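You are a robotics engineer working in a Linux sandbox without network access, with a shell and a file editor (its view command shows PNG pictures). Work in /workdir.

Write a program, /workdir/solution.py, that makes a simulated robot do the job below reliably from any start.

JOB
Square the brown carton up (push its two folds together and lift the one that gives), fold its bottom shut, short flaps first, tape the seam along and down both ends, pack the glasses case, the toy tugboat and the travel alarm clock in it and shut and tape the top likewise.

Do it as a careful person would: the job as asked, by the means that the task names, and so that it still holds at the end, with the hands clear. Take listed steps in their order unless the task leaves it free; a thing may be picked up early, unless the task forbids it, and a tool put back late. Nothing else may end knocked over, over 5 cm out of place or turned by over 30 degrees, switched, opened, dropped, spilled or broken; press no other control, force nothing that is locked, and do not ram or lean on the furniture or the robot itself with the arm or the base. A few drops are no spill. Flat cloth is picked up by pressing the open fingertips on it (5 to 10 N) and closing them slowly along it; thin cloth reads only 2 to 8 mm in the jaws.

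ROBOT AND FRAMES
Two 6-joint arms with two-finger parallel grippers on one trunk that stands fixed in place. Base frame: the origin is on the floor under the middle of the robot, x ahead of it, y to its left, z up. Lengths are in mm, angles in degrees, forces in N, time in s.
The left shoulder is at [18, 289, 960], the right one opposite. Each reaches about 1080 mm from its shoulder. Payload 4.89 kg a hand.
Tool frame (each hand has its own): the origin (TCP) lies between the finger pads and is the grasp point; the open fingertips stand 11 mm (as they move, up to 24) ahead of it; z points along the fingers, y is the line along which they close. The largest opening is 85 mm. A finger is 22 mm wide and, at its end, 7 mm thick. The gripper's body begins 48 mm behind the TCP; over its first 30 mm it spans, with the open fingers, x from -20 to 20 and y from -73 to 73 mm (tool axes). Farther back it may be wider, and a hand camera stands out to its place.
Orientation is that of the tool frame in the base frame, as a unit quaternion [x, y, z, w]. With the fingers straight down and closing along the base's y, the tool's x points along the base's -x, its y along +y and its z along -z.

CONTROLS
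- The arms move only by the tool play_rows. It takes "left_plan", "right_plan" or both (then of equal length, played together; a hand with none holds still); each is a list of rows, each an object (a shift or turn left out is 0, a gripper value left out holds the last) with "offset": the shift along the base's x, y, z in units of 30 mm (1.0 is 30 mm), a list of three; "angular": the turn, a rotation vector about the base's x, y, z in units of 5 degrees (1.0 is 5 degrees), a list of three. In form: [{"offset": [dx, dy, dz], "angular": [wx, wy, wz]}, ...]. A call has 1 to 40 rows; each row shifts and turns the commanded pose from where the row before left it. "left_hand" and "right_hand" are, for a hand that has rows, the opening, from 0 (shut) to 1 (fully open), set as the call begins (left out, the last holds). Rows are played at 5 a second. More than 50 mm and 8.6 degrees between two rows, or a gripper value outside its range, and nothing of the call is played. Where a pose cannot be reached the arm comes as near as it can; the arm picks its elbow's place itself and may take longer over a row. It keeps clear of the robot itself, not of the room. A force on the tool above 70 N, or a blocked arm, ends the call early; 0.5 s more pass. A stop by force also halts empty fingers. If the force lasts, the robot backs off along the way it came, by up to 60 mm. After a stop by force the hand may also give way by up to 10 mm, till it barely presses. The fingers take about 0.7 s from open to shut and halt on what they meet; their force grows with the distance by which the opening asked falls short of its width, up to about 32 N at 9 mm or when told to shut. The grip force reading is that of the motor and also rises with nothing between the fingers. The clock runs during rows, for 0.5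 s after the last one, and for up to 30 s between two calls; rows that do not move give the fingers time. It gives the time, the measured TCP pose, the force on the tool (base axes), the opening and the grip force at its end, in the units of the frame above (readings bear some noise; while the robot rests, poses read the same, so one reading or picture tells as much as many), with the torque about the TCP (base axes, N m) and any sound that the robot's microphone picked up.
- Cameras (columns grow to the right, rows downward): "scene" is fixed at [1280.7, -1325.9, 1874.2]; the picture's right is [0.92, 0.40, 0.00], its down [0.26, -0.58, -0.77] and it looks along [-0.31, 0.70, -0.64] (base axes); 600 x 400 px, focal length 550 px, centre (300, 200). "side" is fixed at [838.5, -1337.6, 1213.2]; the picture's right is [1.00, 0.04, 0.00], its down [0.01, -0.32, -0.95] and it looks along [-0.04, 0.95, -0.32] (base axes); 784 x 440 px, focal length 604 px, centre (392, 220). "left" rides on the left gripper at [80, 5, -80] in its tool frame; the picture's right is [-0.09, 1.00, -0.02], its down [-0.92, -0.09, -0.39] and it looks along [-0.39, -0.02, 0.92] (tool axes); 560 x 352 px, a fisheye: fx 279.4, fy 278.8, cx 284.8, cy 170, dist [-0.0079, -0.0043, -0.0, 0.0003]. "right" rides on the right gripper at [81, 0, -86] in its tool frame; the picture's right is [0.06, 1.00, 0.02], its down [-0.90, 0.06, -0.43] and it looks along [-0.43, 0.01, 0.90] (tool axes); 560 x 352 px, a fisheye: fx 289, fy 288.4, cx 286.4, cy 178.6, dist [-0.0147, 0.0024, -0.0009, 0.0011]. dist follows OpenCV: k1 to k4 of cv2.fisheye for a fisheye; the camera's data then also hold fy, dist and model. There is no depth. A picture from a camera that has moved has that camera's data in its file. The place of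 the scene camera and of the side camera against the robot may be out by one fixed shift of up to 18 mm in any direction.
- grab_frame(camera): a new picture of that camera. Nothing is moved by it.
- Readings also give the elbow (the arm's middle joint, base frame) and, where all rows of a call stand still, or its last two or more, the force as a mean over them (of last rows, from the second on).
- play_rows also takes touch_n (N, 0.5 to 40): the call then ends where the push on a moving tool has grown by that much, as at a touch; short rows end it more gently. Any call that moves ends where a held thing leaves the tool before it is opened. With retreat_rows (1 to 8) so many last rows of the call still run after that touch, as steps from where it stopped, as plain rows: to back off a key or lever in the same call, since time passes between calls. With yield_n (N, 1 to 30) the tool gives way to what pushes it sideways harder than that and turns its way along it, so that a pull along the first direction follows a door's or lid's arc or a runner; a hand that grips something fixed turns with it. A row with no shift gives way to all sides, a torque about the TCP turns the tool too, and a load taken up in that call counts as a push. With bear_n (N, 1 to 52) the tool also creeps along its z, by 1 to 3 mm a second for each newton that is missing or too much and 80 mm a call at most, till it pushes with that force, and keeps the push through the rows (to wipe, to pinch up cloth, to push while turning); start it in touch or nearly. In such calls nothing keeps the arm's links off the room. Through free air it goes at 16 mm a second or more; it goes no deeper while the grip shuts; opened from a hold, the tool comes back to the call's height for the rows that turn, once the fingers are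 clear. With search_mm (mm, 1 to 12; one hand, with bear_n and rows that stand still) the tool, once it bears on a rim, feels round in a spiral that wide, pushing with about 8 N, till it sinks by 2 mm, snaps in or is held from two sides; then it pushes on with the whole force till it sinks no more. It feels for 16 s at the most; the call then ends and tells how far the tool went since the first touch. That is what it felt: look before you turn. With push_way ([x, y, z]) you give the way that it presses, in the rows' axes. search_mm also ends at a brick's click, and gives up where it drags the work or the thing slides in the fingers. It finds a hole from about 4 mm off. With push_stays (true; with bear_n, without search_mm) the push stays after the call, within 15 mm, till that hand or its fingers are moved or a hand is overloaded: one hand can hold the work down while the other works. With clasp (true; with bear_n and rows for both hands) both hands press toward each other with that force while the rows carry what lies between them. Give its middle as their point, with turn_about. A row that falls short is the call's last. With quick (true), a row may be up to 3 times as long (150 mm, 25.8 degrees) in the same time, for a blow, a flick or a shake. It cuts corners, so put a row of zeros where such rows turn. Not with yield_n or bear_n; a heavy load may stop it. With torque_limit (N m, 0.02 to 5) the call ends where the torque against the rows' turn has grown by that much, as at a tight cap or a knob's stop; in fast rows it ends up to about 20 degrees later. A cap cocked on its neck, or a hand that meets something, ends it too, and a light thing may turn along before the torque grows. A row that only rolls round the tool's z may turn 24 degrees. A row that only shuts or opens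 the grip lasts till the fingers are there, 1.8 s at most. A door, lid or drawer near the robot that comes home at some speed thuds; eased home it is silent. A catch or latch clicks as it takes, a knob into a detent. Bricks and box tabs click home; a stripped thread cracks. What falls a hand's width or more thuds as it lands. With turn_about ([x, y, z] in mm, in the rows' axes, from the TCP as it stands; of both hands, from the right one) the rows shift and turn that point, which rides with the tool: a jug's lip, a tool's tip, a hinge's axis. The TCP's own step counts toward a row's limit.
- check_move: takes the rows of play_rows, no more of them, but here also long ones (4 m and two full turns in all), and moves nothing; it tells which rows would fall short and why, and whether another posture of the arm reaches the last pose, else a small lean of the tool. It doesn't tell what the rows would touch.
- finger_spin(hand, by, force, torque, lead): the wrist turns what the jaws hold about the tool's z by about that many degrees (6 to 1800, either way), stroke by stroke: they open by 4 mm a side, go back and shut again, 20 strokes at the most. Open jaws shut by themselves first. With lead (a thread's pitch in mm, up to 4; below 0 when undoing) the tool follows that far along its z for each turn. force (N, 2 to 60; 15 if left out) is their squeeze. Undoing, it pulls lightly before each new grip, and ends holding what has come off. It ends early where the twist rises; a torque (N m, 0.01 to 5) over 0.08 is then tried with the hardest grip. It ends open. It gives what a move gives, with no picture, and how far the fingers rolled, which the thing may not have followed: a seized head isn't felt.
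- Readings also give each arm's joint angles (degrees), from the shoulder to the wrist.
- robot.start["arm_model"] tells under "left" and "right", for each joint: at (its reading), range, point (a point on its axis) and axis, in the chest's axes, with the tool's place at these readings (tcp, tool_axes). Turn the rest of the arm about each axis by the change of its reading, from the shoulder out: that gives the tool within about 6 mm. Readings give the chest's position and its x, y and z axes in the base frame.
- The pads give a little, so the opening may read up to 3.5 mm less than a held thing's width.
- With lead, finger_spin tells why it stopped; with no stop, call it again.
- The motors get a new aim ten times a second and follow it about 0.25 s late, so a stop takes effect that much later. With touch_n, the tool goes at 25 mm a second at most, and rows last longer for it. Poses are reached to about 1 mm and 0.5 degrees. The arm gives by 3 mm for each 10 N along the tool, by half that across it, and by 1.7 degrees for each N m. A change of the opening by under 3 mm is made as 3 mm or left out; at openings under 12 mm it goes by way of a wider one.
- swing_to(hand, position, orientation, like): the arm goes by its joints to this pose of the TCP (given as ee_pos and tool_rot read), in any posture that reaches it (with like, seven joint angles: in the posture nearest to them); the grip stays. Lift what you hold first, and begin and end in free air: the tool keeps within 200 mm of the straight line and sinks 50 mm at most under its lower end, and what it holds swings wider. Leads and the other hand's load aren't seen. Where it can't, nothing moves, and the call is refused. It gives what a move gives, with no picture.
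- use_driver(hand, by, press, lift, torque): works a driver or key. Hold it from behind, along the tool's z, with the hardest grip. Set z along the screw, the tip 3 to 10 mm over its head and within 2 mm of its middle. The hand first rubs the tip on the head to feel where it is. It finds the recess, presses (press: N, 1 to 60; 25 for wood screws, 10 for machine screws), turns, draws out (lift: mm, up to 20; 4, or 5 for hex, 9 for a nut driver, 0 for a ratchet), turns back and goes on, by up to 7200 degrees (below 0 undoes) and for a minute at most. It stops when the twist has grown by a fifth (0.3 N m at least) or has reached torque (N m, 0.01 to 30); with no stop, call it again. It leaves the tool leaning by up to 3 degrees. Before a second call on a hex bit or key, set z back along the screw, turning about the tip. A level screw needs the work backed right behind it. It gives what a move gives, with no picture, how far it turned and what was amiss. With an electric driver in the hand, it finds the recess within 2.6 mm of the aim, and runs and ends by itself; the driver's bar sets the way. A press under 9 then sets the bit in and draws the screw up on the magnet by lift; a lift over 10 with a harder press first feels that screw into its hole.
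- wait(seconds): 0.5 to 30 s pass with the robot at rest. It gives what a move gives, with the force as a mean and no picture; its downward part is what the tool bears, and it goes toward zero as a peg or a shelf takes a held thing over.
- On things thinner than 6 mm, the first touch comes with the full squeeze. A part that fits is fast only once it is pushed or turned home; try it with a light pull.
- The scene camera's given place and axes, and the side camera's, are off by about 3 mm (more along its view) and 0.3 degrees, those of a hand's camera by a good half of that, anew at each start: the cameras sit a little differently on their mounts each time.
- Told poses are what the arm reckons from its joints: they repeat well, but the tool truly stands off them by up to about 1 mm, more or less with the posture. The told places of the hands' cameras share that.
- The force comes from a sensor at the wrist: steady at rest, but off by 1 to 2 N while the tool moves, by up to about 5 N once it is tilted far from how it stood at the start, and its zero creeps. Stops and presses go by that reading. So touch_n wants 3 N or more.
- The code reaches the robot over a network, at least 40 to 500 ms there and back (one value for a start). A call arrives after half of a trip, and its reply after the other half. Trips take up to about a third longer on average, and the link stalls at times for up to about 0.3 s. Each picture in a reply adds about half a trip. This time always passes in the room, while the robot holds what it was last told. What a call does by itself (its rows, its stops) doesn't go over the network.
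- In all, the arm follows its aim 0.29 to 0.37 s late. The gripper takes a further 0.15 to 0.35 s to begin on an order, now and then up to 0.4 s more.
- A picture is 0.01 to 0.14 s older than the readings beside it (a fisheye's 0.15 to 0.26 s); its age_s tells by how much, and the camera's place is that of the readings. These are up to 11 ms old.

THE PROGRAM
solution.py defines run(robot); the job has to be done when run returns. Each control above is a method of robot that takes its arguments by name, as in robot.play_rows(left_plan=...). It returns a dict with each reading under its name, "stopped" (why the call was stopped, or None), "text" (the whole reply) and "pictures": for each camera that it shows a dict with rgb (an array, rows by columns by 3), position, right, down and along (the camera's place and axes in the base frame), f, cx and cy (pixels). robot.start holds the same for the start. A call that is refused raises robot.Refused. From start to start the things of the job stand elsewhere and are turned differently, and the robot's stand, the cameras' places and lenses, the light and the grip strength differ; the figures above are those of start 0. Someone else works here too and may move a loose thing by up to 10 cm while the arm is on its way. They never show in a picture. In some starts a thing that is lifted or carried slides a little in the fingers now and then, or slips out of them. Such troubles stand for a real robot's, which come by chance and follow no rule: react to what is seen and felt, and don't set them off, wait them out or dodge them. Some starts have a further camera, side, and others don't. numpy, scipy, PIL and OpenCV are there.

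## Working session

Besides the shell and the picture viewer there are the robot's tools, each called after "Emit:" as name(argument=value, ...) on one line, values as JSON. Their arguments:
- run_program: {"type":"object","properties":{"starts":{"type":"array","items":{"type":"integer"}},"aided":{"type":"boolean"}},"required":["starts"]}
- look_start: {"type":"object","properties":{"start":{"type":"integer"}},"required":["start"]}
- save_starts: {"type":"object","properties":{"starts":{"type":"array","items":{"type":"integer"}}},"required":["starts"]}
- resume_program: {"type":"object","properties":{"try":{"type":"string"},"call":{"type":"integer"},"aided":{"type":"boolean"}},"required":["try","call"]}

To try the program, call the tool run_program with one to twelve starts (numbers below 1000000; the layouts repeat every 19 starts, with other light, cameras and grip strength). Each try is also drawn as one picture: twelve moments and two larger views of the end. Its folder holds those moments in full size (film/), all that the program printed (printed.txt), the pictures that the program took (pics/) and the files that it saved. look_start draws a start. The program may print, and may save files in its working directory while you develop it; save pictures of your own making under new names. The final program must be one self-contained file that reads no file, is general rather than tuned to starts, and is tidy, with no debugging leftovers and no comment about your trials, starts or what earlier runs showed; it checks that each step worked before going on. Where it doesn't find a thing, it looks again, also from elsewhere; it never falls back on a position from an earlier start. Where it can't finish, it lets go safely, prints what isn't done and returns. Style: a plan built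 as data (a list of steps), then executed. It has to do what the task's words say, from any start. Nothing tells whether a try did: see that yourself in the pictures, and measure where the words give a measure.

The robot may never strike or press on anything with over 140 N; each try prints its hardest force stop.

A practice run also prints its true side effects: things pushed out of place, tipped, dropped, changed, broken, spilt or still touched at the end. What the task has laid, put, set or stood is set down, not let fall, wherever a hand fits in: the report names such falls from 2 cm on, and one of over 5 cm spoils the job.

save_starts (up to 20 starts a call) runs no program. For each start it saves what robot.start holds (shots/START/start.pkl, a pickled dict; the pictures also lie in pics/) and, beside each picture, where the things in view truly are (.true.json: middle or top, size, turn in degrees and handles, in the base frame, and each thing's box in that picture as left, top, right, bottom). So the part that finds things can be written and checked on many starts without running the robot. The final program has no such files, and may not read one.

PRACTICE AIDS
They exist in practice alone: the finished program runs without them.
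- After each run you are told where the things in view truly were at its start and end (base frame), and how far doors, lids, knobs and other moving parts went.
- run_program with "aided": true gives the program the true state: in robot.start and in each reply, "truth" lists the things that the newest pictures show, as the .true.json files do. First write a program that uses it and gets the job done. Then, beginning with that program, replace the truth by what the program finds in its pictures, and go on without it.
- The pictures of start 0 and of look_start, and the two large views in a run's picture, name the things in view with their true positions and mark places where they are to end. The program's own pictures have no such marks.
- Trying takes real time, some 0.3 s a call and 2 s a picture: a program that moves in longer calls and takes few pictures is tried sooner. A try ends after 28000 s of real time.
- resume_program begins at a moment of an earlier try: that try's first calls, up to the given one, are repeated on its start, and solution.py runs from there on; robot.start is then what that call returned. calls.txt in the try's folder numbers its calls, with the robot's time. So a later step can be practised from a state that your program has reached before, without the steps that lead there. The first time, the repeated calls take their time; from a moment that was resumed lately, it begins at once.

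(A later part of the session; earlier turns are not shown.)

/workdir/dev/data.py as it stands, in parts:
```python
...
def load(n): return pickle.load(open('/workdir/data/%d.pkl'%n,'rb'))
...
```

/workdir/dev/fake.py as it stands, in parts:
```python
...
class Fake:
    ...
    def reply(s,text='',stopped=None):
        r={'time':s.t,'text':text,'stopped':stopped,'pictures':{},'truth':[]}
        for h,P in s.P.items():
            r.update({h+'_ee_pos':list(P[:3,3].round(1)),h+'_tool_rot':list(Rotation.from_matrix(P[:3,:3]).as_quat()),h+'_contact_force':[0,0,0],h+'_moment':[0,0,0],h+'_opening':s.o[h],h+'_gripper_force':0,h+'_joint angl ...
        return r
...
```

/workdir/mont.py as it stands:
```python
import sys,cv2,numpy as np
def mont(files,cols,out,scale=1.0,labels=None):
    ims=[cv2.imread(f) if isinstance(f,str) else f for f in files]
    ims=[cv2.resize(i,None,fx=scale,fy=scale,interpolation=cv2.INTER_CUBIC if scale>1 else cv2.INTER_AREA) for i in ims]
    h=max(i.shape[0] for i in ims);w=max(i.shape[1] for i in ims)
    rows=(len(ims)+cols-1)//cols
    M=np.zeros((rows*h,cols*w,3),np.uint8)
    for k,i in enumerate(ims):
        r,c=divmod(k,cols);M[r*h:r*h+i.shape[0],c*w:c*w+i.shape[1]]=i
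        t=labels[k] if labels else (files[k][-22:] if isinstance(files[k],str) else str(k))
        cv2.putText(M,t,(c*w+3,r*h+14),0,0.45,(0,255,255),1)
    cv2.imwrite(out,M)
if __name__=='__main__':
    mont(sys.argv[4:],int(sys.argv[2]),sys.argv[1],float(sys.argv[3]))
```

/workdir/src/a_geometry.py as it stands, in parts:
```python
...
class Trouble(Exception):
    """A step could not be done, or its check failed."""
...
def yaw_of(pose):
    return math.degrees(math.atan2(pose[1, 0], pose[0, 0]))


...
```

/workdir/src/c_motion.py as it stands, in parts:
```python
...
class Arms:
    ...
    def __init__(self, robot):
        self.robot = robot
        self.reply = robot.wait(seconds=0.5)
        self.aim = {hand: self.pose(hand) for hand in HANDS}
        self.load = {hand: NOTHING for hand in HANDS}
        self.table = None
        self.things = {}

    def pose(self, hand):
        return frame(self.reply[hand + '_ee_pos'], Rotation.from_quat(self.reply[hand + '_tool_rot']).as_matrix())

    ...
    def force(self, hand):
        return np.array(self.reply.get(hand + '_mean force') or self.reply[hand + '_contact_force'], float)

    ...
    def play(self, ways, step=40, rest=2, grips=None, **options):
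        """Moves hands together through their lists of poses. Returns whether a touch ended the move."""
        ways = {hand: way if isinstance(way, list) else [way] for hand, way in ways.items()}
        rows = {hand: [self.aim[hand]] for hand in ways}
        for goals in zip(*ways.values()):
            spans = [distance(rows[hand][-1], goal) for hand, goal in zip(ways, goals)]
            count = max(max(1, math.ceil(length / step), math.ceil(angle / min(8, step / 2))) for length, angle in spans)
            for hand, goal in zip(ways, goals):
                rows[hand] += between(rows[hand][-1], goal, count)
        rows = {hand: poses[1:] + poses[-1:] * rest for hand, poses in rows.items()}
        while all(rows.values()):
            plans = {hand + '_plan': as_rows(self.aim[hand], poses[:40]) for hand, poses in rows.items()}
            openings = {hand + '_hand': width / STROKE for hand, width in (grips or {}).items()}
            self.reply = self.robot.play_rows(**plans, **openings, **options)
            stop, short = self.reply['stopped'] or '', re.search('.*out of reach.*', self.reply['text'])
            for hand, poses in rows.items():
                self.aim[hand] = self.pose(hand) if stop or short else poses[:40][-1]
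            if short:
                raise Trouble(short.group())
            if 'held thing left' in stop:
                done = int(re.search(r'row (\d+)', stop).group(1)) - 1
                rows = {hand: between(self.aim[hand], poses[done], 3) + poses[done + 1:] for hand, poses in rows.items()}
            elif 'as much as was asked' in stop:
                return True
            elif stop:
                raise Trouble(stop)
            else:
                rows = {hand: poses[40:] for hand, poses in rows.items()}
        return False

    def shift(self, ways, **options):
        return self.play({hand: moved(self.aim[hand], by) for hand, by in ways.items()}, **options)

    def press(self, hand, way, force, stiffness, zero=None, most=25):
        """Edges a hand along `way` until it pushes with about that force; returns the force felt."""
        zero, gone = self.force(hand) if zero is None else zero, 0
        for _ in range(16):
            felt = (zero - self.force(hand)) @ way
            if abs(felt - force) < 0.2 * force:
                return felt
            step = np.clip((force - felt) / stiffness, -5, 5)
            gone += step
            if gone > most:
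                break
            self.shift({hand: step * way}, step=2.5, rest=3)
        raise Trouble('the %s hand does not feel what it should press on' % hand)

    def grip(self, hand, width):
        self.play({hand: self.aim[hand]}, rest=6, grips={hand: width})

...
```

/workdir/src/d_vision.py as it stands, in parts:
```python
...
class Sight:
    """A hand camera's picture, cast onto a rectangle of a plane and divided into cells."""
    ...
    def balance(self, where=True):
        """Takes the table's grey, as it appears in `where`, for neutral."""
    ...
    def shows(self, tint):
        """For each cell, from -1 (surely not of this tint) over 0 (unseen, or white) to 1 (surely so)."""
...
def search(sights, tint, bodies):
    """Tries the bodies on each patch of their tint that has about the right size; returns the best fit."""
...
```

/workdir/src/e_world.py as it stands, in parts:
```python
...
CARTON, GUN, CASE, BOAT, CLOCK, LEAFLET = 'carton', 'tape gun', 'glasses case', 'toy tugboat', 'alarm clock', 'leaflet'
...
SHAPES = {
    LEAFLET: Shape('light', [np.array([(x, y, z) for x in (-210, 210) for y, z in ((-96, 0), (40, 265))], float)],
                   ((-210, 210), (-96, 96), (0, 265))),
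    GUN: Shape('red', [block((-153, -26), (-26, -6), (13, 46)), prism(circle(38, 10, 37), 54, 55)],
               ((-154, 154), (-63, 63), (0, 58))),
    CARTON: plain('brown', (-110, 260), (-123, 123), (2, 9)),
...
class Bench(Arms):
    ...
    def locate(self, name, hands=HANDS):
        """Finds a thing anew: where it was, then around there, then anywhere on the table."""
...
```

```bash
cd /workdir && cat src/e_world.py dev/e17.py dev/dbg.py mk.sh
```

```text
# ---------------------------------------------------------------- the things, each in a frame that lies on the table

Shape = collections.namedtuple('Shape', 'tint bodies bounds')
CARTON, GUN, CASE, BOAT, CLOCK, LEAFLET = 'carton', 'tape gun', 'glasses case', 'toy tugboat', 'alarm clock', 'leaflet'


def plain(tint, *bounds):
    return Shape(tint, [block(*bounds)], bounds)


HALF_LENGTH, HALF_WIDTH, HALF_HEIGHT, FLAP = 113.75, 78.5, 50.0, 74.0
SHAPES = {
    LEAFLET: Shape('light', [np.array([(x, y, z) for x in (-210, 210) for y, z in ((-96, 0), (40, 265))], float)],
                   ((-210, 210), (-96, 96), (0, 265))),
    GUN: Shape('red', [block((-153, -26), (-26, -6), (13, 46)), prism(circle(38, 10, 37), 54, 55)],
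               ((-154, 154), (-63, 63), (0, 58))),
    CARTON: plain('brown', (-110, 260), (-123, 123), (2, 9)),
    CASE: Shape('blue', [prism([(x * a, y * b) for a, b in ((70, 18), (62, 26)) for x in (-1, 1) for y in (-1, 1)], 4, 28)],
                ((-70, 70), (-26, 26), (0, 32))),
    BOAT: Shape('red', [prism([(x, side * y) for x, y in ((-46, 14), (-36, 21), (15, 21), (46, 0)) for side in (-1, 1)], 6, 22)],
                ((-46, 46), (-21, 21), (0, 44))),
    CLOCK: Shape('yellow', [block((-27, 27), (-14, 14), (3, 49))], ((-28, 28), (-15, 15), (0, 54)))}


def box_around(pose, bounds):
    return pose @ frame(np.mean(bounds, 1)), np.ptp(bounds, axis=1) / 2


class Bench(Arms):
    """The arms together with what they have found out about the table and the things on it."""

    def __init__(self, robot):
        super().__init__(robot)
        self.top = self.half = None
        self.places, self.shapes, self.mounts = {}, dict(SHAPES), {}

    def note(self, name, pose, shape=None):
        self.places[name], self.shapes[name] = pose, shape or self.shapes[name]
        self.things[name] = box_around(pose, self.shapes[name].bounds)
        if name == LEAFLET:
            self.things[name] = box_around(pose @ frame((0, -96, 0)) @ turn(X, -24), ((-210, 210), (0, 170), (0, 295)))

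    def shot(self, hand):
        picture = self.robot.grab_frame(camera=hand)['pictures'][hand]
        axes = Rotation.from_matrix(np.column_stack([picture[axis] for axis in ('right', 'down', 'along')])).as_matrix()
        self.mounts[hand] = inv(self.pose(hand)) @ frame(picture['position'], axes)
        return picture, tuple(map(np.concatenate, zip(*[self.balls(each) for each in HANDS])))

    def sight(self, shot, but=None):
        """The table as a picture shows it, without the known things other than `but`."""
        sight = Sight(shot, self.top, self.half, 1.5)
        hidden = [corners(BODY[0])]
        for name, pose in self.places.items():
            if name != but and name in self.things:
                hidden += [apply(pose, body * 1.04) for body in self.shapes[name].bodies + [GUN_ROLL] * (name == GUN)]
        sight.balance(~sight.covered(hidden[:1]))
        sight.seen &= ~sight.covered(hidden)
        return sight

    def on_table(self, points):
        """How far points lie within the table's edges."""
        return (self.half - np.abs(apply(inv(self.top), points)[..., :2])).min(-1)

    def rest(self, *hands):
        for hand in hands:
            if distance(self.aim[hand], lookout(hand))[0] > 5:
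                self.travel(hand, lookout(hand))

    def overview(self):
        """Pictures of the whole table, taken by both hands from high up."""
        shots = []
        for ahead, lean in ((150, 15), (0, -10)):
            self.play({hand: lookout(hand, ahead, lean) for hand in HANDS}, rest=3, grips=dict.fromkeys(HANDS, STROKE))
            shots += [self.shot(hand) for hand in HANDS]
        return shots

    def look(self, name, hands=HANDS, again=0):
        """Takes a camera to where it sees all of a thing from as near and as steeply as it can."""
        points, views = corners(self.things[name]), []
        target = points.mean(0)
        for hand in hands:
            home, poses, costs = unit((shoulder(hand) - target) * (1, 1, 0)), [], []
            for tilt, around, roll in itertools.product((0, 15, 30, 45, 55), (-50, 0, 50), range(0, 360, 30)):
                toward = apply(turn(Z, around), home)
                camera = tool_at(target, leaning(toward, tilt), toward) @ turn(Z, roll)
                local = apply(inv(camera), points)
                back = max(((np.abs(local[:, :2]) + 25 + 60 * again) / (0.9, 0.42) - local[:, 2:]).max(), 250)
                poses.append(camera @ frame(-Z * back) @ turn(X, -9) @ inv(self.mounts[hand]))
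                costs.append(tilt + back / 10)
            q = joints_for(hand, np.array(poses))
            for k in np.flatnonzero(joint_room(q) > 6):
                views.append((costs[k] + 0.1 * np.abs(q[k] - self.joints(hand)).max(), hand, poses[k], q[k]))
        for _, hand, pose, q in sorted(views, key=lambda view: view[0]):
            if self.gap(hand, q, opening=STROKE) > 25:
                self.travel(hand, pose, STROKE)
                return self.sight(self.shot(hand), name)
        raise Trouble('no camera gets a view of the ' + name)

    def locate(self, name, hands=HANDS):
        """Finds a thing anew: where it was, then around there, then anywhere on the table."""
        shape = self.shapes[name]
        for attempt in range(5):
            pose, quality = search([self.look(name, hands, again=attempt == 1)], shape.tint, shape.bodies)
            if quality > 0.55:
                before = self.things[name][0]
                self.note(name, pose)
                if distance(before, self.things[name][0])[0] < 30 and attempt != 1:
                    return pose
            elif attempt and hands == HANDS:
                self.rest(*HANDS)
                self.find_all(self.overview())
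        raise Trouble('the %s is not to be found' % name)

    def find_all(self, shots):
        """Looks for every thing in the pictures; returns the names of those it did not find."""
        known, self.places = self.places, {}
        for name, shape in self.shapes.items():
            pose, quality = search([self.sight(shot) for shot in shots], shape.tint, shape.bodies)
            if quality > 0.35:
                self.note(name, pose)
        missing = [name for name in self.shapes if name not in self.places]
        self.places = {**known, **self.places}
        return missing

    def feel_table(self):
        """Touches a free spot of the table with shut fingers, for its exact height."""
        spots = np.array([(x, y, self.table) for x in range(400, 850, 25) for y in range(-400, 401, 25)], float)
        free = np.min([box_gap((spots[:, None], np.zeros(1)), box) for box in self.things.values()] + [self.on_table(spots)], 0)
        spot = spots[np.argmax(np.minimum(free, 110) - 0.1 * np.linalg.norm(spots[:, :2] - AHEAD, axis=1))]
        hand = 'left' if spot[1] > 0 else 'right'
        self.travel(hand, tool_at(spot + 25 * Z, Z, -X, (0, 0, fingertip(0))), 0)
        if not self.shift({hand: -100 * Z}, step=3, touch_n=4):
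            raise Trouble('the table is not where it seems to be')
        self.shift({hand: 6 * Z})
        load = self.press(hand, -Z, 5, 3.3)
        self.table = self.pose(hand)[2, 3] - fingertip(0) + 0.02 * load
        self.shift({hand: 60 * Z})
        self.rest(hand)

    def find_table(self, shots):
        self.top, self.half = table_outline(shots, self.table)
        if self.half[0] < self.half[1]:
            self.top, self.half = self.top @ turn(Z, 90), self.half[::-1]
        missing = self.find_all(shots)
        marker = self.places[LEAFLET][:3, 3] if LEAFLET in self.places else 2 * self.top[:3, 3]
        side = np.sign(apply(inv(self.top), marker)[1])
        self.things['wall'] = (self.top @ frame((0, side * (self.half[1] + 200), 0)), np.array([2500, 200, 2000]))
        return missing


GUN_ROLL = prism(circle(38, 10, 55) + circle(141, -50, 14), 0, 56)


def lookout(hand, ahead=0, lean=-10):
    return tool_at((520 + ahead, 230 if hand == 'left' else -400, 1250), leaning(-X, lean), -X)


def survey(bench):
    bench.shift(dict.fromkeys(HANDS, 80 * Z))
    shots = bench.overview()
    bench.table = table_level(shots[2:])
    bench.find_table(shots)
    bench.feel_table()
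    missing = set(bench.find_table(shots)) - {LEAFLET}
    if missing:
        raise Trouble('not found: ' + ', '.join(sorted(missing)))
def run(robot):
    b=Bench(robot); survey(b); print('table %.1f'%b.table)
    G=b.locate(GUN); hand=min(HANDS,key=lambda h:np.linalg.norm(shoulder(h)-G[:3,3]))
    out=unit((G[:3,3]-shoulder(hand))*(1,1,0))
    p=min([apply(G,(38,10,55))-out*42,apply(G,(-140,-16,47))],key=lambda p:p@out); best=None
    for lean in range(30,75,3):
        for az in range(-20,21,5):
            d=apply(turn(Z,az),out); T=tool_at(p,leaning(-d,lean),Z,(-9,0,22)); q=joints_for(hand,np.array([T,moved(T,-8*Z)]))
            if joint_room(q).min()>0 and (best is None or q[1,2]>best[0]): best=(q[1,2],lean,az,T)
    print(best[:3]); T=best[3]
    b.rest(OTHER[hand]); b.travel(hand,moved(T,Z*50-out*40),0); b.play({hand:moved(T,Z*6)},step=10,rest=3); F0=b.force(hand)
    def rep(): f=b.force(hand)-F0; print('(%.1f,%.1f)'%(f@out,f[2]),(b.pose(hand)-T)[:3,3].round(),end='; ')
    b.press(hand,-Z,18,3); rep()
    for k in range(4): b.shift({hand:-out*25},step=5,rest=3); rep()
    b.shift({hand:Z*60}); G2=b.locate(GUN); print('\nmoved',((G2-G)[:3,3]@out).round(),round(yaw_of(inv(G)@G2)))
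def truth(a,cam='scene'):
    t=a.robot.grab_frame(camera=cam).get('truth')
    if isinstance(t,dict): t=t.get('things',t)
    return {x['name']:x for x in t or []}
def ang(a,keys='',cam='scene'):
    T=truth(a,cam); d={''.join(w[0] for w in n.split()[2:]):t['now'] for n,t in T.items() if 'now' in t}
    s=' '.join('%s=%s'%(k,d.get(k)) for k in keys.split())
    t=T.get('brown carton inside')
    return s+(' box %s %s'%(t['top'],t['yaw']) if t else '')
def say(a,tag,hands=HANDS):
    print(tag,' | '.join('%s p%s F%s M%s o%.1f'%(h[0],a.reply[h+'_ee_pos'],a.force(h).tolist(),a.reply[h+'_moment'],a.opening(h)) for h in hands).replace(', ',','))
#!/bin/bash
# mk.sh dev/x.py ... : core + given files -> solution.py
cd /workdir; cat src/[a-e]_*.py dev/dbg.py "$@" > solution.py
```

```bash
cd /workdir && cat dev/sq.py dev/turn.py dev/flap.py dev/e10.py dev/g2.py dev/e13.py dev/e14.py
```

```text
z0=716
def frame(T):
    g=T['brown carton']; c=np.array(g['centre']); a=math.radians(g['yaw']); u=np.array([math.cos(a),math.sin(a),0]); v=np.cross(UP,u); c[2]=z0
    return c,u,v
def square(b,tops=(145,)):
    c,u,v=frame(b.truth())
    def P(a,z,w=0): return c+u*a+v*w+UP*z
    tip=np.array([-11,0,21.])
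    def L(a,z,t=0):
        R=rot(v,-t)@tool(-UP,-u); return (P(a,z+22*math.sin(math.radians(t)))-R@tip,R)
    def R(a,z,t=0,up=0):
        R=rot(v,t)@tool(-UP,u); return (P(a,z)-R@(tip-[0,0,up]),R)
    b.go(left=L(-118,40),right=R(268,40),grip={'left':0.6,'right':0.6})
    b.go(left=L(-118,1),right=R(268,1),step=10,hold=2)
    b.go(left=L(-104,1),right=R(254,1),step=3,hold=2)
    d=(40-b.F('right')@u)/6.4
    b.go(left=L(-104+d,1),right=R(254-d,1),step=2,hold=2,tag='push')
    pre0=6+d
    def arc(th,pre=0):
        t=math.radians(th); lam=np.interp(th,[40,90],[0,-15]); up=np.interp(th,[10,50],[7.7,20]); r=150
        if th>90-lam: r-=up; up=0
        return R(110+r*math.cos(t)+3.5*math.sin(t)-pre,3.5+r*math.sin(t)-3.5*math.cos(t)*min(1,th/40),lam,up)
    ths=[3,4,6,8,10,13,16,20]; pre=pre0*np.array([1,1,1,.9,.7,.5,.35,.2])
    b.go(left=[L(-110+p,1) for p in pre],right=[arc(t,p) for t,p in zip(ths,pre)],hold=2,tag='20'); brief(b)
    ths=range(25,61,5)
    b.go(left=[L(-108,1,np.interp(t,[20,80],[0,35])) for t in ths],right=[arc(t) for t in ths],hold=2,tag='60'); brief(b)
    ths=range(65,111,5)
    b.go(left=[L(-108,1,np.interp(t,[20,80],[0,35])) for t in ths],right=[arc(t) for t in ths],hold=2,tag='110'); brief(b)
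    b.go(left=[L(-140,3,35),L(-300,30,35)],step=20,hold=2); b.say('left off'); brief(b)
    for top in tops:
        b.go(right=[arc(t) for t in np.linspace(110,top,8)],hold=10,tag=str(top)); brief(b)
        b.go(right=[arc(t) for t in np.linspace(top,60,15)],hold=2,tag='back')
        b.by(right=u*30+UP*15,step=5); T=brief(b)
        if top<tops[-1]: b.go(right=[arc(t) for t in (85,90,95,100,105)],step=5)
    return T
def turn(b,c,u,h0,h1,deg,lean=60,squeeze=4,zc=None,spread=0.6,along=None):
    # c: centre of the box on the table; h0,h1 centre heights before/after; rotate about u by deg
    v=np.cross(UP,u); C=np.array([c[0],c[1],z0+h0])
    def pose(side,ang,out,z):
        Rr=rot(u,ang-deg/2); sl,cl=math.sin(math.radians(lean)),math.cos(math.radians(lean))
        zt=-side*u*sl-UP*cl
        R=Rr@tool(zt,UP*sl-side*u*cl)
        tip=np.array([11 if lean<89 else 0,0,21.])
        return (np.array([c[0],c[1],z0+z])+side*u*(113.5+out)-R@tip,R)
    b.go(left=pose(-1,0,60,h0+130),right=pose(1,0,60,h0+130),grip={'left':spread,'right':spread})
    b.go(left=pose(-1,0,25,h0),right=pose(1,0,25,h0),hold=2,tag='beside')
    b.go(left=pose(-1,0,0,h0),right=pose(1,0,0,h0),step=5,hold=2,tag='touch')
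    b.go(left=pose(-1,0,-squeeze,h0),right=pose(1,0,-squeeze,h0),step=2,hold=2,tag='clasp'); brief(b)
    up=165
    b.go(left=pose(-1,0,-squeeze,up),right=pose(1,0,-squeeze,up),step=20,hold=2,tag='lift'); brief(b)
    A=np.linspace(0,deg,int(abs(deg)/6)+1)[1:]
    b.go(left=[pose(-1,a,-squeeze,up) for a in A],right=[pose(1,a,-squeeze,up) for a in A],hold=2,tag='turned'); brief(b)
    b.go(left=pose(-1,deg,-squeeze,h1),right=pose(1,deg,-squeeze,h1),step=8,hold=2,tag='down'); brief(b)
    b.go(left=pose(-1,deg,30,h1),right=pose(1,deg,30,h1),step=5,hold=2,tag='off')
    b.go(left=pose(-1,deg,80,h1+150),right=pose(1,deg,80,h1+150),hold=2); return brief(b)
class Box:
    def __init__(s,b,c,yaw):
        s.b=b; s.c=np.array(c,float); a=math.radians(yaw); s.u=np.array([math.cos(a),math.sin(a),0]); s.v=np.cross(UP,s.u)
    def S(s,side,ang,r=55,lean=20,off=0):
        out=side*s.u; t=math.radians(ang); l=math.radians(lean)
        n=out*math.cos(t)+UP*math.sin(t); d=-out*math.sin(t)+UP*math.cos(t)
        R=tool(-(out*math.sin(l)+UP*math.cos(l)),out)
        p=s.c+out*112+UP*44+d*r+n*(2+off)
        return (p-R@np.array([np.interp(ang+lean,[60,120],[-11,11]),0,24.5]),R)
    def L(s,side,ang,r=50,off=0):
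        out=-side*s.v; t=math.radians(ang)
        n=out*math.cos(t)+UP*math.sin(t); d=-out*math.sin(t)+UP*math.cos(t)
        R=tool(-unit(UP+side*s.u*0.6+out*0.35),side*s.u)
        p=s.c+out*76.75+UP*48+d*r+n*(2+off+np.interp(ang,[0,90],[8,6]))
        return (p-R@np.array([0,0,24.5]),R)
    def arc(s,f,lo,hi,tag='',**kw):
        A=np.linspace(lo,hi,int(abs(hi-lo)/10)+2)
        return s.b.go(left=[f(-1,a) for a in A],right=[f(1,a) for a in A],hold=2,step=12,tag=tag,**kw)
    def to(s,f,up=70,off=25):
        s.b.by(left=UP*up,right=UP*up)
        s.b.jgo(left=(f(-1,0,off=off)[0]+UP*70,f(-1,0)[1]),right=(f(1,0,off=off)[0]+UP*70,f(1,0)[1]),grip={'left':0,'right':0})
        s.b.go(left=f(-1,0,off=off),right=f(1,0,off=off))
def ang(b,keys):
    T=b.truth(b.shot('scene')); d={''.join(w[0] for w in n.split()[2:]):t['now'] for n,t in T.items() if 'now' in t}
    return ' '.join('%s=%s'%(k,d.get(k)) for k in keys.split())
def close(b,B,over=125):
    u,v,c=B.u,B.v,B.c
    B.to(B.S); B.arc(B.S,0,over); b.last=b.r.wait(seconds=5); B.arc(B.S,over,60); print(ang(b,'lbf rbf'))
    b.by(left=UP*90-u*30,right=UP*90+u*150)
    Rh=tool(-unit(UP-v*0.15),-v); ph=c-v*50+UP*(44+1.75)-Rh@[0,0,11]
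    def E(out,ang,up=0,lean=15):
        t=math.radians(ang); l=math.radians(lean)
        R=tool(-(UP*math.cos(l)+out*math.sin(l)),out)
        r=76-np.interp(ang,[0,15,35],[4,4,0])
        p=c+out*(76.75-r*math.sin(t))+UP*(48+r*math.cos(t)+1.75*math.sin(t)+up)
        return (p-R@np.array([np.interp(ang,[20,75],[0,-5]),0,21]),R)
    def fold(h,out):
        b.go(**{h:E(out,0,10)},hold=2,tag='over')
        for A in ([0],[5,10],[15,20],[25,30],[37,45],[52,60,68,75]):
            b.go(**{h:[E(out,a) for a in A]},step=4,hold=2); print(A[-1],b.F(h),ang(b,'bbf fbf'),end=';')
        b.last=b.r.wait(seconds=5); print(); b.go(**{h:[E(out,a,3) for a in (60,45,30)]}); brief(b)
    b.jgo(left=(ph+UP*100,Rh),right=E(v,0,50),grip={'left':1,'right':0.6})
    b.go(left=(ph,Rh),step=12,hold=2,tag='held'); print(ang(b,'lbf rbf'))
    fold('right',v)
    b.by(right=UP*70+u*220)
    b.by(left=UP*100); b.go(left=E(-v,0,25),grip={'left':0.6}); fold('left',-v)
    b.by(left=UP*50)
    Rh=tool(-unit(UP-u*0.45),-u); ph=c-u*70+UP*(48+1.75)-Rh@[11,0,11]
    b.jgo(left=(ph+UP*90,Rh),grip={'left':1}); b.go(left=(ph+UP*45,Rh),hold=2)
    for z in (10,3,0,-2):
        b.go(left=(ph+UP*z,Rh),step=8,hold=2); print(z,b.F('left'),ang(b,'lbf rbf bbf fbf'))
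    brief(b)
def run(robot):
    b=Bot(robot); b.quiet=True
    B=Box(b,[578,-11,840],-94)
    b.by(left=-B.u*40,right=B.u*40)
    close(b,B)
ROLLER=np.array([141.5,-50.5,0])
def gun_grip(al=45,at=-65,up=3): return tool_at((at,-16,up),leaning(-X,al),X+Z)
def gun_on(B,x,z,th):
    """B: frame at the middle of the seam, x = travel"""
    nose=X*cos(th)-Z*sin(th)
    return B@frame((x,0,z),np.column_stack([nose,np.cross(Y,nose),Y]))@frame(-ROLLER)
GUNB=np.array([[38,10,0,58],[135,-40,0,31],[90,-20,0,33],[-130,-16,0,22]],float)
def load_of(grip): return np.column_stack([apply(inv(grip),GUNB[:,:3]),GUNB[:,3]])
def setup(robot):
    a=Arms(robot); a.table=716
    a.things={'leaflet':(placed(807,-292,848,-126),np.array([210,97,133])),'carton':(placed(575,-9,803,-94),np.array([114,79,87]))}
    return a
B=placed(575,-9,890,86)
B=placed(575,-9,890,86)
def run(robot):
    a=setup(robot); R='right'; grip=gun_grip(); a.wait(0.5); print(a.reply['text'][-80:])
    F0={h:a.force(h) for h in HANDS}
    def rep(tag):
        p=apply(inv(B)@a.pose(R)@inv(grip),ROLLER)
        print(tag,'roller',p.round(1),'F',(B[:3,:3].T@(a.force(R)-F0[R])).round(1),re.findall('heard.*',a.reply['text']))
    for x in(-128,-122,-120,-118,-116):
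        a.play({R:gun_on(B,x,-60,65)@grip},step=6,rest=3); rep(x)
    for z in(-55,-45,-35,-25,-12,-4):
        a.play({R:gun_on(B,-116,z,65)@grip},step=4,rest=3); rep(z)
    robot.grab_frame(camera='scene')
    for x,z in((-118,3),(-116,9),(-110,11)):
        a.play({R:gun_on(B,x,z,70)@grip},step=4,rest=3); rep((x,z))
    for x,z in((-95,10),(-75,11),(-55,12),(-35,14)):
        a.play({R:gun_on(B,x,z,80)@grip},step=5,rest=3); rep(x)
    robot.grab_frame(camera='scene');robot.grab_frame(camera='side')
    a.play({R:gun_on(B,-35,10,80)@grip},step=5,rest=3); rep('down')
    for k in range(3):
        a.shift({'left':Z*8},step=2,rest=4); rep('holder up'); print(ang(a,'bbf fbf'))
    print(a.reply['text'][-80:]); print([k for k in a.reply])
B=placed(575,-9,890,86)
def run(robot):
    a=setup(robot); R='right'; grip=gun_grip(); a.wait(0.5)
    F0={h:a.force(h) for h in HANDS}
    def rep(tag):
        P=inv(B)@a.pose(R)@inv(grip); p=apply(P,ROLLER)
        print(tag,'roller',p.round(1),'blade',apply(P,(130.5,-24,0)).round(1),'F',(B[:3,:3].T@(a.force(R)-F0[R])).round(1),re.findall('heard.*',a.reply['text']))
    a.play({R:[gun_on(B,x,z,th)@grip for x,z,th in((-128,-60,65),(-114,-60,65),(-117,-30,75),(-120,-4,85),(-126,4,88),(-122,12,90),(-114,15,95),(-104,15,100),(-104,9,100),(-70,9,100),(-70,10,60))]},step=5,rest=3); rep('top')
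    for th in(55,48,44,40,36,32,28):
        a.play({R:gun_on(B,-70,9,th)@grip},step=5,rest=3); rep(th)
    robot.grab_frame(camera='scene')
    a.play({R:gun_on(B,-65,30,28)@grip},step=5,rest=3); rep('up')
    a.play({R:gun_on(B,-65,70,40)@grip},step=5,rest=3); rep('up')
    robot.grab_frame(camera='scene');robot.grab_frame(camera='side')
```

```bash
cd /workdir && cat runs/037_start18/printed.txt | tail -20; ls runs/037_start18 runs/037_start18/pics; cat last.sh pr.sh dry.py dev/fake.py dev/top.py dev/data.py; nproc
```

```text
table 720.5
(np.float64(17.445068305197573), 57, 0)
(-2.4,14.7) [-0.  1. -9.]; (4.5,14.4) [-24.   0.  -9.]; (4.8,13.8) [-49.  -1.  -9.]; (5.4,14.6) [-74.  -3.  -9.]; (4.4,15.4) [-99.  -6.  -9.]; Traceback (most recent call last):
  File "<frozen runpy>", line 203, in _run_module_as_main
  File "<frozen runpy>", line 88, in _run_code
  File "solution.py", line 743, in run
    b.shift({hand:Z*60}); G2=b.locate(GUN); print('\nmoved',((G2-G)[:3,3]@out).round(),round(yaw_of(inv(G)@G2)))
                             ~~~~~~~~^^^^^
  File "solution.py", line 663, in locate
    raise Trouble('the %s is not to be found' % name)
<run_path>.Trouble: the tape gun is not to be found
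runs/037_start18:
calls.txt
film
film.png
pics
printed.txt
solution.py

runs/037_start18/pics:
000_left.json
000_left.png
000_right.json
000_right.png
000_scene.json
000_scene.png
000_side.json
000_side.png
005_left.json
005_left.png
006_right.json
006_right.png
008_left.json
008_left.png
009_right.json
009_right.png
027_right.json
027_right.png
051_right.json
051_right.png
056_right.json
056_right.png
058_right.json
058_right.png
060_right.json
060_right.png
063_right.json
063_right.png
#!/bin/bash
# last.sh N cols scale [pattern] : montage of the last N program pictures of the newest run
d=$(ls -d /workdir/runs/* | tail -1); python3 /workdir/mont.py /tmp/a.png $2 $3 $(ls $d/pics/*${4}.png | tail -$1); tail -1 $d/calls.txt
#!/bin/bash
d=$(ls -d /workdir/runs/* | tail -1); cat $d/printed.txt | sed 's/M\[[^]]*\]//g; s/, /,/g' | cut -c1-${1:-200}
import sys,json,pickle,time; sys.path.insert(0,'/workdir/dev')
from fake import *
G={}; exec(open('/workdir/solution.py').read(),G)
st=pickle.load(open('/workdir/shots/%s/start.pkl'%sys.argv[1],'rb'))
if len(sys.argv)>2: st.update(eval(sys.argv[2]))
f=Fake(G,st); t=time.time(); G['run'](f); print('sim %.0f s, %d calls, cpu %.1f'%(f.t,f.n,time.time()-t))
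"""Kinematics-only stand-in for the robot, for dry runs."""
import numpy as np
from scipy.spatial.transform import Rotation
class Fake:
    class Refused(Exception): pass
    def __init__(s,G,state):
        s.G=G; s.start=state; s.t=0; s.n=0
        s.P={h:G['frame'](state[h+'_ee_pos'],Rotation.from_quat(state[h+'_tool_rot']).as_matrix()) for h in('left','right')}
        s.o={h:state[h+'_opening'] for h in s.P}
    def reply(s,text='',stopped=None):
        r={'time':s.t,'text':text,'stopped':stopped,'pictures':{},'truth':[]}
        for h,P in s.P.items():
            r.update({h+'_ee_pos':list(P[:3,3].round(1)),h+'_tool_rot':list(Rotation.from_matrix(P[:3,:3]).as_quat()),h+'_contact_force':[0,0,0],h+'_moment':[0,0,0],h+'_opening':s.o[h],h+'_gripper_force':0,h+'_joint angles':list(np.insert(s.G['joints_for'](h,P),2,0))})
        return r
    def wait(s,seconds): s.t+=seconds; return s.reply()
    def grab_frame(s,camera): return {'pictures':{},'truth':[]}
    def play_rows(s,**k):
        G=s.G; H=[h for h in s.P if h+'_plan' in k]; s.n+=1
        for h in H:
            if h+'_hand' in k: s.o[h]=85*k[h+'_hand']
        for i in range(len(k[H[0]+'_plan'])):
            q0={h:G['joints_for'](h,s.P[h]) for h in s.P}
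            for h in H:
                r=k[h+'_plan'][i]; assert np.linalg.norm(r['offset'])*30<=50 and np.linalg.norm(r['angular'])*5<=8.6
                s.P[h]=G['frame'](s.P[h][:3,3]+30*np.array(r['offset']),Rotation.from_rotvec(5*np.array(r['angular']),degrees=True).as_matrix()@s.P[h][:3,:3])
            q={h:G['joints_for'](h,s.P[h]) for h in s.P}; B={h:G['arm_balls'](h,q[h],G['hand_balls'](s.o[h])) for h in s.P}
            for h in H:
                if G['joint_room'](q[h])<-3 or np.abs(q[h]-q0[h]).max()>45: return s.reply('%s hand out of reach: joints %s -> %s'%(h,q0[h].round(),q[h].round()))
                if G['own_gap'](B[h])<0: return s.reply('%s hand out of reach: body %s'%(h,q[h].round()))
            g=G['ball_gap'](B['left'],B['right'])
            if g<10: print('   [fake] arms gap %.0f'%g)
            s.t+=0.2
        s.t+=0.7
        return s.reply()
import sys; sys.path[:0]=['/workdir/dev','/workdir']
from data import *
for f in 'a_geometry b_arm c_motion d_vision'.split(): exec(open('/workdir/src/%s.py'%f).read())
F=pickle.load(open('/workdir/data/fits.pkl','rb')); L={}
for n in NS:
    T=truth_of(load(n)); f=F[n%19]; z=f['table'][0][2,3]
    for k in f:
        if k in T: f[k]=placed(*T[k]['centre'][:2],z,T[k]['yaw'])
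    L[n%19]=f
pickle.dump(L,open('/workdir/data/layouts.pkl','wb'))
def px(p): return np.int32(np.stack([(750-p[...,1])*0.22,(1500-p[...,0])*0.22],-1))
def poly(im,P,pts,c): cv2.fillConvexPoly(im,cv2.convexHull(px(apply(P,pts))),c)
def draw(n):
    f=L[n]; im=np.full((300,390,3),255,'u1'); P,h=f['table']; poly(im,P,block((-h[0],h[0]),(-h[1],h[1]),(0,)),(200,200,200))
    poly(im,f['leaflet'],block((-210,210),(-96,96),(0,)),(120,120,120)); poly(im,f['brown carton'],block((-110,260),(-123,123),(0,)),(90,150,200)); poly(im,f['brown carton'],block((90,210),(-35,35),(0,)),(255,255,255))
    for k,(a,b),c in(('glasses case',(70,26),(200,60,0)),('toy tugboat',(46,21),(0,0,200)),('travel alarm clock',(28,15),(0,220,220))): poly(im,f[k],block((-a,a),(-b,b),(0,)),c)
    G=f['red tape gun']; poly(im,G,block((-153,-26),(-26,-6),(0,)),(0,0,255)); poly(im,G,prism(circle(38,10,53),0,0),(0,120,255)); poly(im,G,prism(circle(141,-50,12)+circle(38,10,20),0,0),(0,80,160))
    for hd in HANDS:
        for r,c in((1066,(0,160,0)),): cv2.circle(im,tuple(int(x) for x in px(shoulder(hd))),int(r*0.22),c)
    cv2.putText(im,str(n),(3,16),0,0.6,(0,0,0),2); return im
if __name__=='__main__':
    I=[draw(n) for n in range(19)]; I.append(0*I[0]); cv2.imwrite('/tmp/a.png',np.vstack([np.hstack(I[k:k+4]) for k in range(0,20,4)]))
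    for n in range(19):
        G=L[n]['red tape gun']; hd=min(HANDS,key=lambda h:np.linalg.norm((G[:3,3]-shoulder(h))[:2])); d=lambda p:int(np.linalg.norm((apply(G,p)-shoulder(hd))[:2]))
        r=G[:3,3]-shoulder(hd)
        print(n,hd[0],'end',d((-153,-16,0)),'mid',d((-90,-16,0)),'neck',d((-35,-16,0)),'hub',d((38,10,0)),'roller',d((141,-50,0)),'yaw vs radial',round(wrap(yaw_of(G)-math.degrees(math.atan2(r[1],r[0])))))
import pickle,glob,os
def load(n): return pickle.load(open('/workdir/data/%d.pkl'%n,'rb'))
def truth_of(D):
    T={}
    for d in D:
        t=d[3]; t=t.get('things',t) if isinstance(t,dict) else t
        T.update({x['name']:x for x in t or []})
    return T
NS=sorted([7]+[n for n in range(95,114) if n!=102],key=lambda n:n%19)
2
```

```bash
cd /workdir && python3 mont.py /tmp/b.png 3 0.7 runs/037_start18/pics/0{27,51,56,58,60,63}_right.png; python3 dev/top.py >/dev/null
```

```text
(no output)
```

View /tmp/b.png

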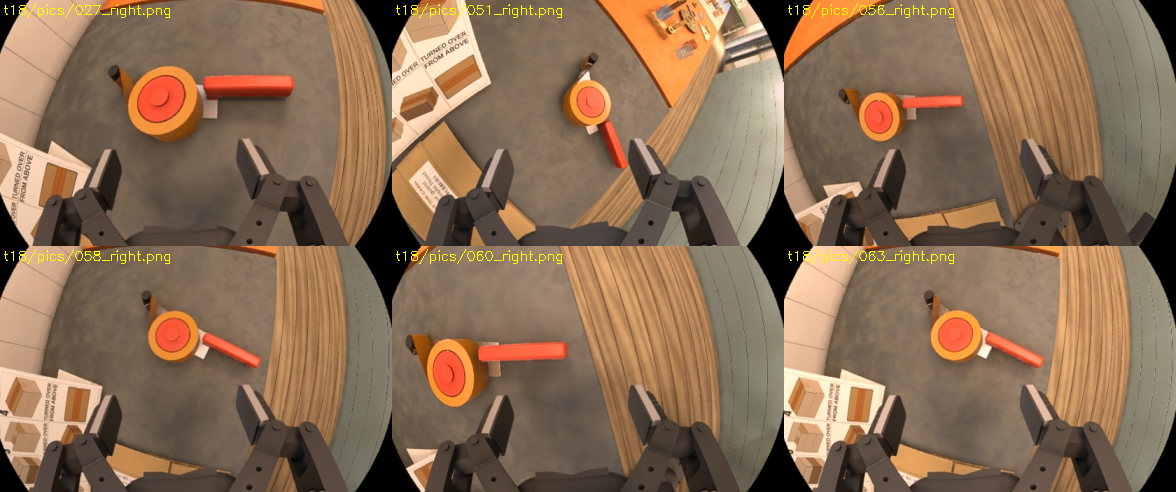

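View /tmp/a.png

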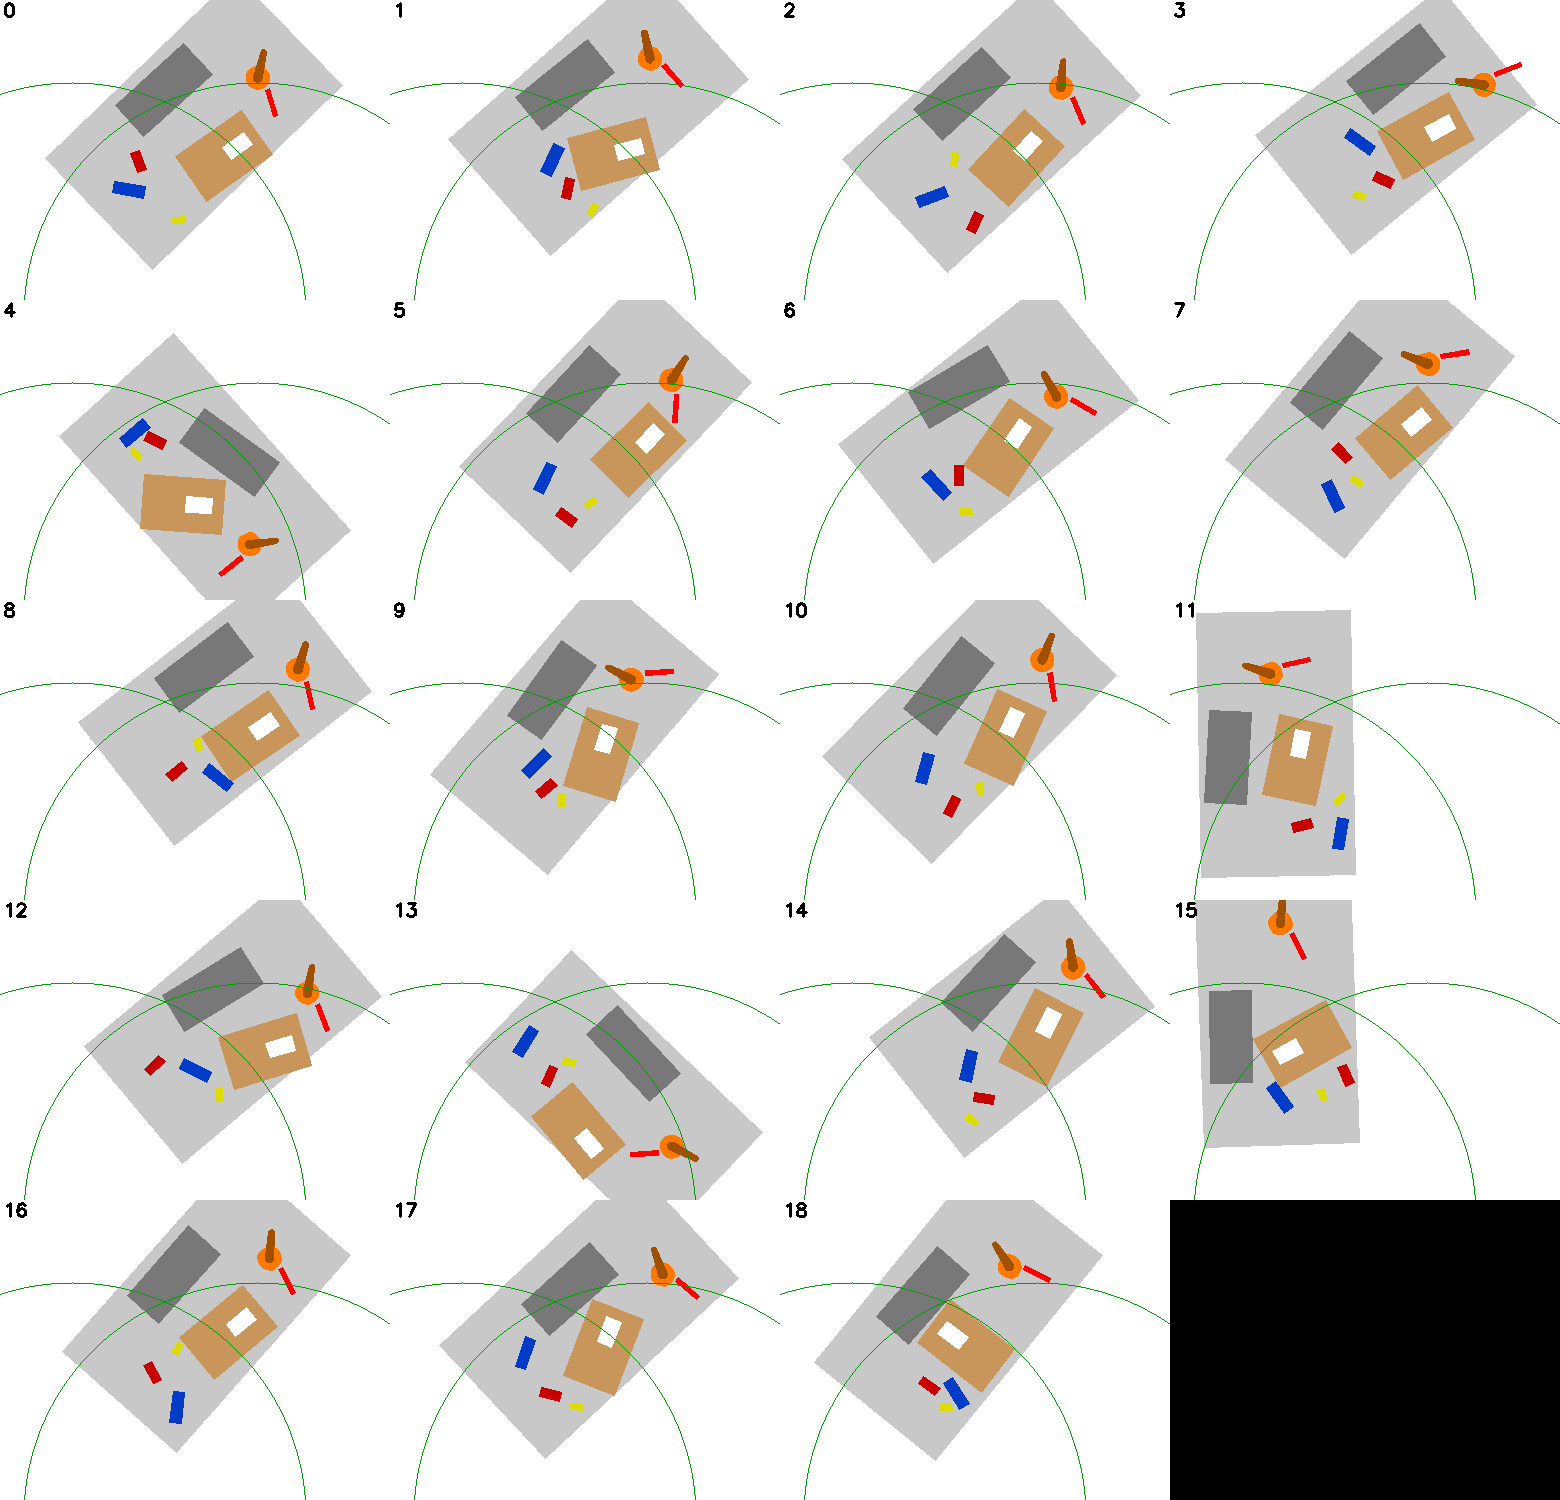

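```bash
cd /workdir && cat > dev/off.py <<'EOF'
"""offline helpers: load core, make a Bench without robot"""
import sys,glob,json,pickle,time
from PIL import Image
for f in sorted(glob.glob('/workdir/src/*.py')): exec(compile(open(f).read(),f,'exec'))
np.set_printoptions(suppress=True,precision=1,linewidth=160)
LAY=pickle.load(open('/workdir/data/layouts.pkl','rb'))
TN={LEAFLET:'leaflet',GUN:'red tape gun',CARTON:'brown carton',CASE:'glasses case',BOAT:'toy tugboat',CLOCK:'travel alarm clock'}
def pic(path):
    d=json.load(open(path[:-4]+'.json')); d={k:(np.array(v) if isinstance(v,list) else v) for k,v in d.items()}; d['rgb']=np.array(Image.open(path).convert('RGB')); return d
def noballs(): return (np.array([[0,0,-5000.]]),np.array([1.]))
def show(P): return '(%.0f,%.0f,%.0f) %.1f'%(*P[:3,3],yaw_of(P))
EOF
cat > /tmp/t.py <<'EOF'
exec(open('/workdir/dev/off.py').read())
top,half=LAY[18]['table']
print(pic('/workdir/runs/037_start18/pics/051_right.png').keys())
ims=[]
for n in (27,51,56,58,60,63):
    s=Sight((pic('/workdir/runs/037_start18/pics/%03d_right.png'%n),noballs()),top,half,1.5).balance()
    P,q=search([s],'red',SHAPES[GUN].bodies); print(n,show(P),q)
    ims.append(np.uint8(127+127*s.shows('red'))[::2,::2])
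cv2.imwrite('/tmp/a.png',np.vstack([np.hstack(ims[:3]),np.hstack(ims[3:])]))
EOF
python3 /tmp/t.py
```

```text
dict_keys(['position', 'right', 'down', 'along', 'f', 'cx', 'cy', 'fy', 'dist', 'model', 'age_s', 'rgb'])
27 (1187,-331,721) 62.8 0.863586820345778
51 (1140,-371,721) 36.5 0.8897795591182365
56 (1142,-372,721) 36.3 0.9593547821713518
58 (1142,-372,721) 36.6 0.9167556029882604
60 (1141,-373,721) 36.3 0.8859904300570982
63 (1142,-372,721) 36.5 0.9178228388473852
```

```bash
cd /workdir
python3 - <<'EOF'
import re
p='/workdir/src/c_motion.py'; s=open(p).read()
s=s.replace("""        self.things = {}

    def pose""","""        self.things = {}
        self.sounds = []

    def pose""")
s=s.replace("""            stop, short = self.reply['stopped']""","""            self.sounds += re.findall('heard: (.*)', self.reply['text'])
            stop, short = self.reply['stopped']""")
s=s.replace("""            if 'held thing left' in stop:
""","""            if 'held thing left' in stop and not any(len(self.load[hand]) for hand in ways):
""")
a=s.index("    def press("); b=s.index("    def grip(")
s=s[:a]+'''    def press(self, ways, force, stiffness, most=30):
        """Edges hands, from where they are free, along their ways until they push with about that force."""
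        zero, gone = {hand: self.force(hand) for hand in ways}, 0
        for _ in range(20):
            felt = np.mean([(zero[hand] - self.force(hand)) @ way for hand, way in ways.items()])
            if abs(felt - force) < 0.6 + 0.08 * force:
                return
            step = np.clip((force - felt) / stiffness, -7, 7)
            gone += step
            if gone > most:
                break
            self.shift({hand: step * way for hand, way in ways.items()}, step=3.5, rest=3)
        raise Trouble('the %s hand does not feel what it should press on' % ' and the '.join(ways))

'''+s[b:]
open(p,'w').write(s.rstrip()+'\n')
EOF
grep -n "mean force" -r runs/033_start4/printed.txt | head -3; sed -n 1,12p runs/037_start18/calls.txt
```

```text
1 1.1 s wait
2 2.7 s play_rows
3 5.5 s play_rows
4 5.6 s grab_frame
5 5.8 s grab_frame
6 8.1 s play_rows
7 8.2 s grab_frame
8 8.4 s grab_frame
9 19.1 s play_rows
10 22.7 s play_rows
11 24.1 s play_rows
12 25.7 s play_rows
```

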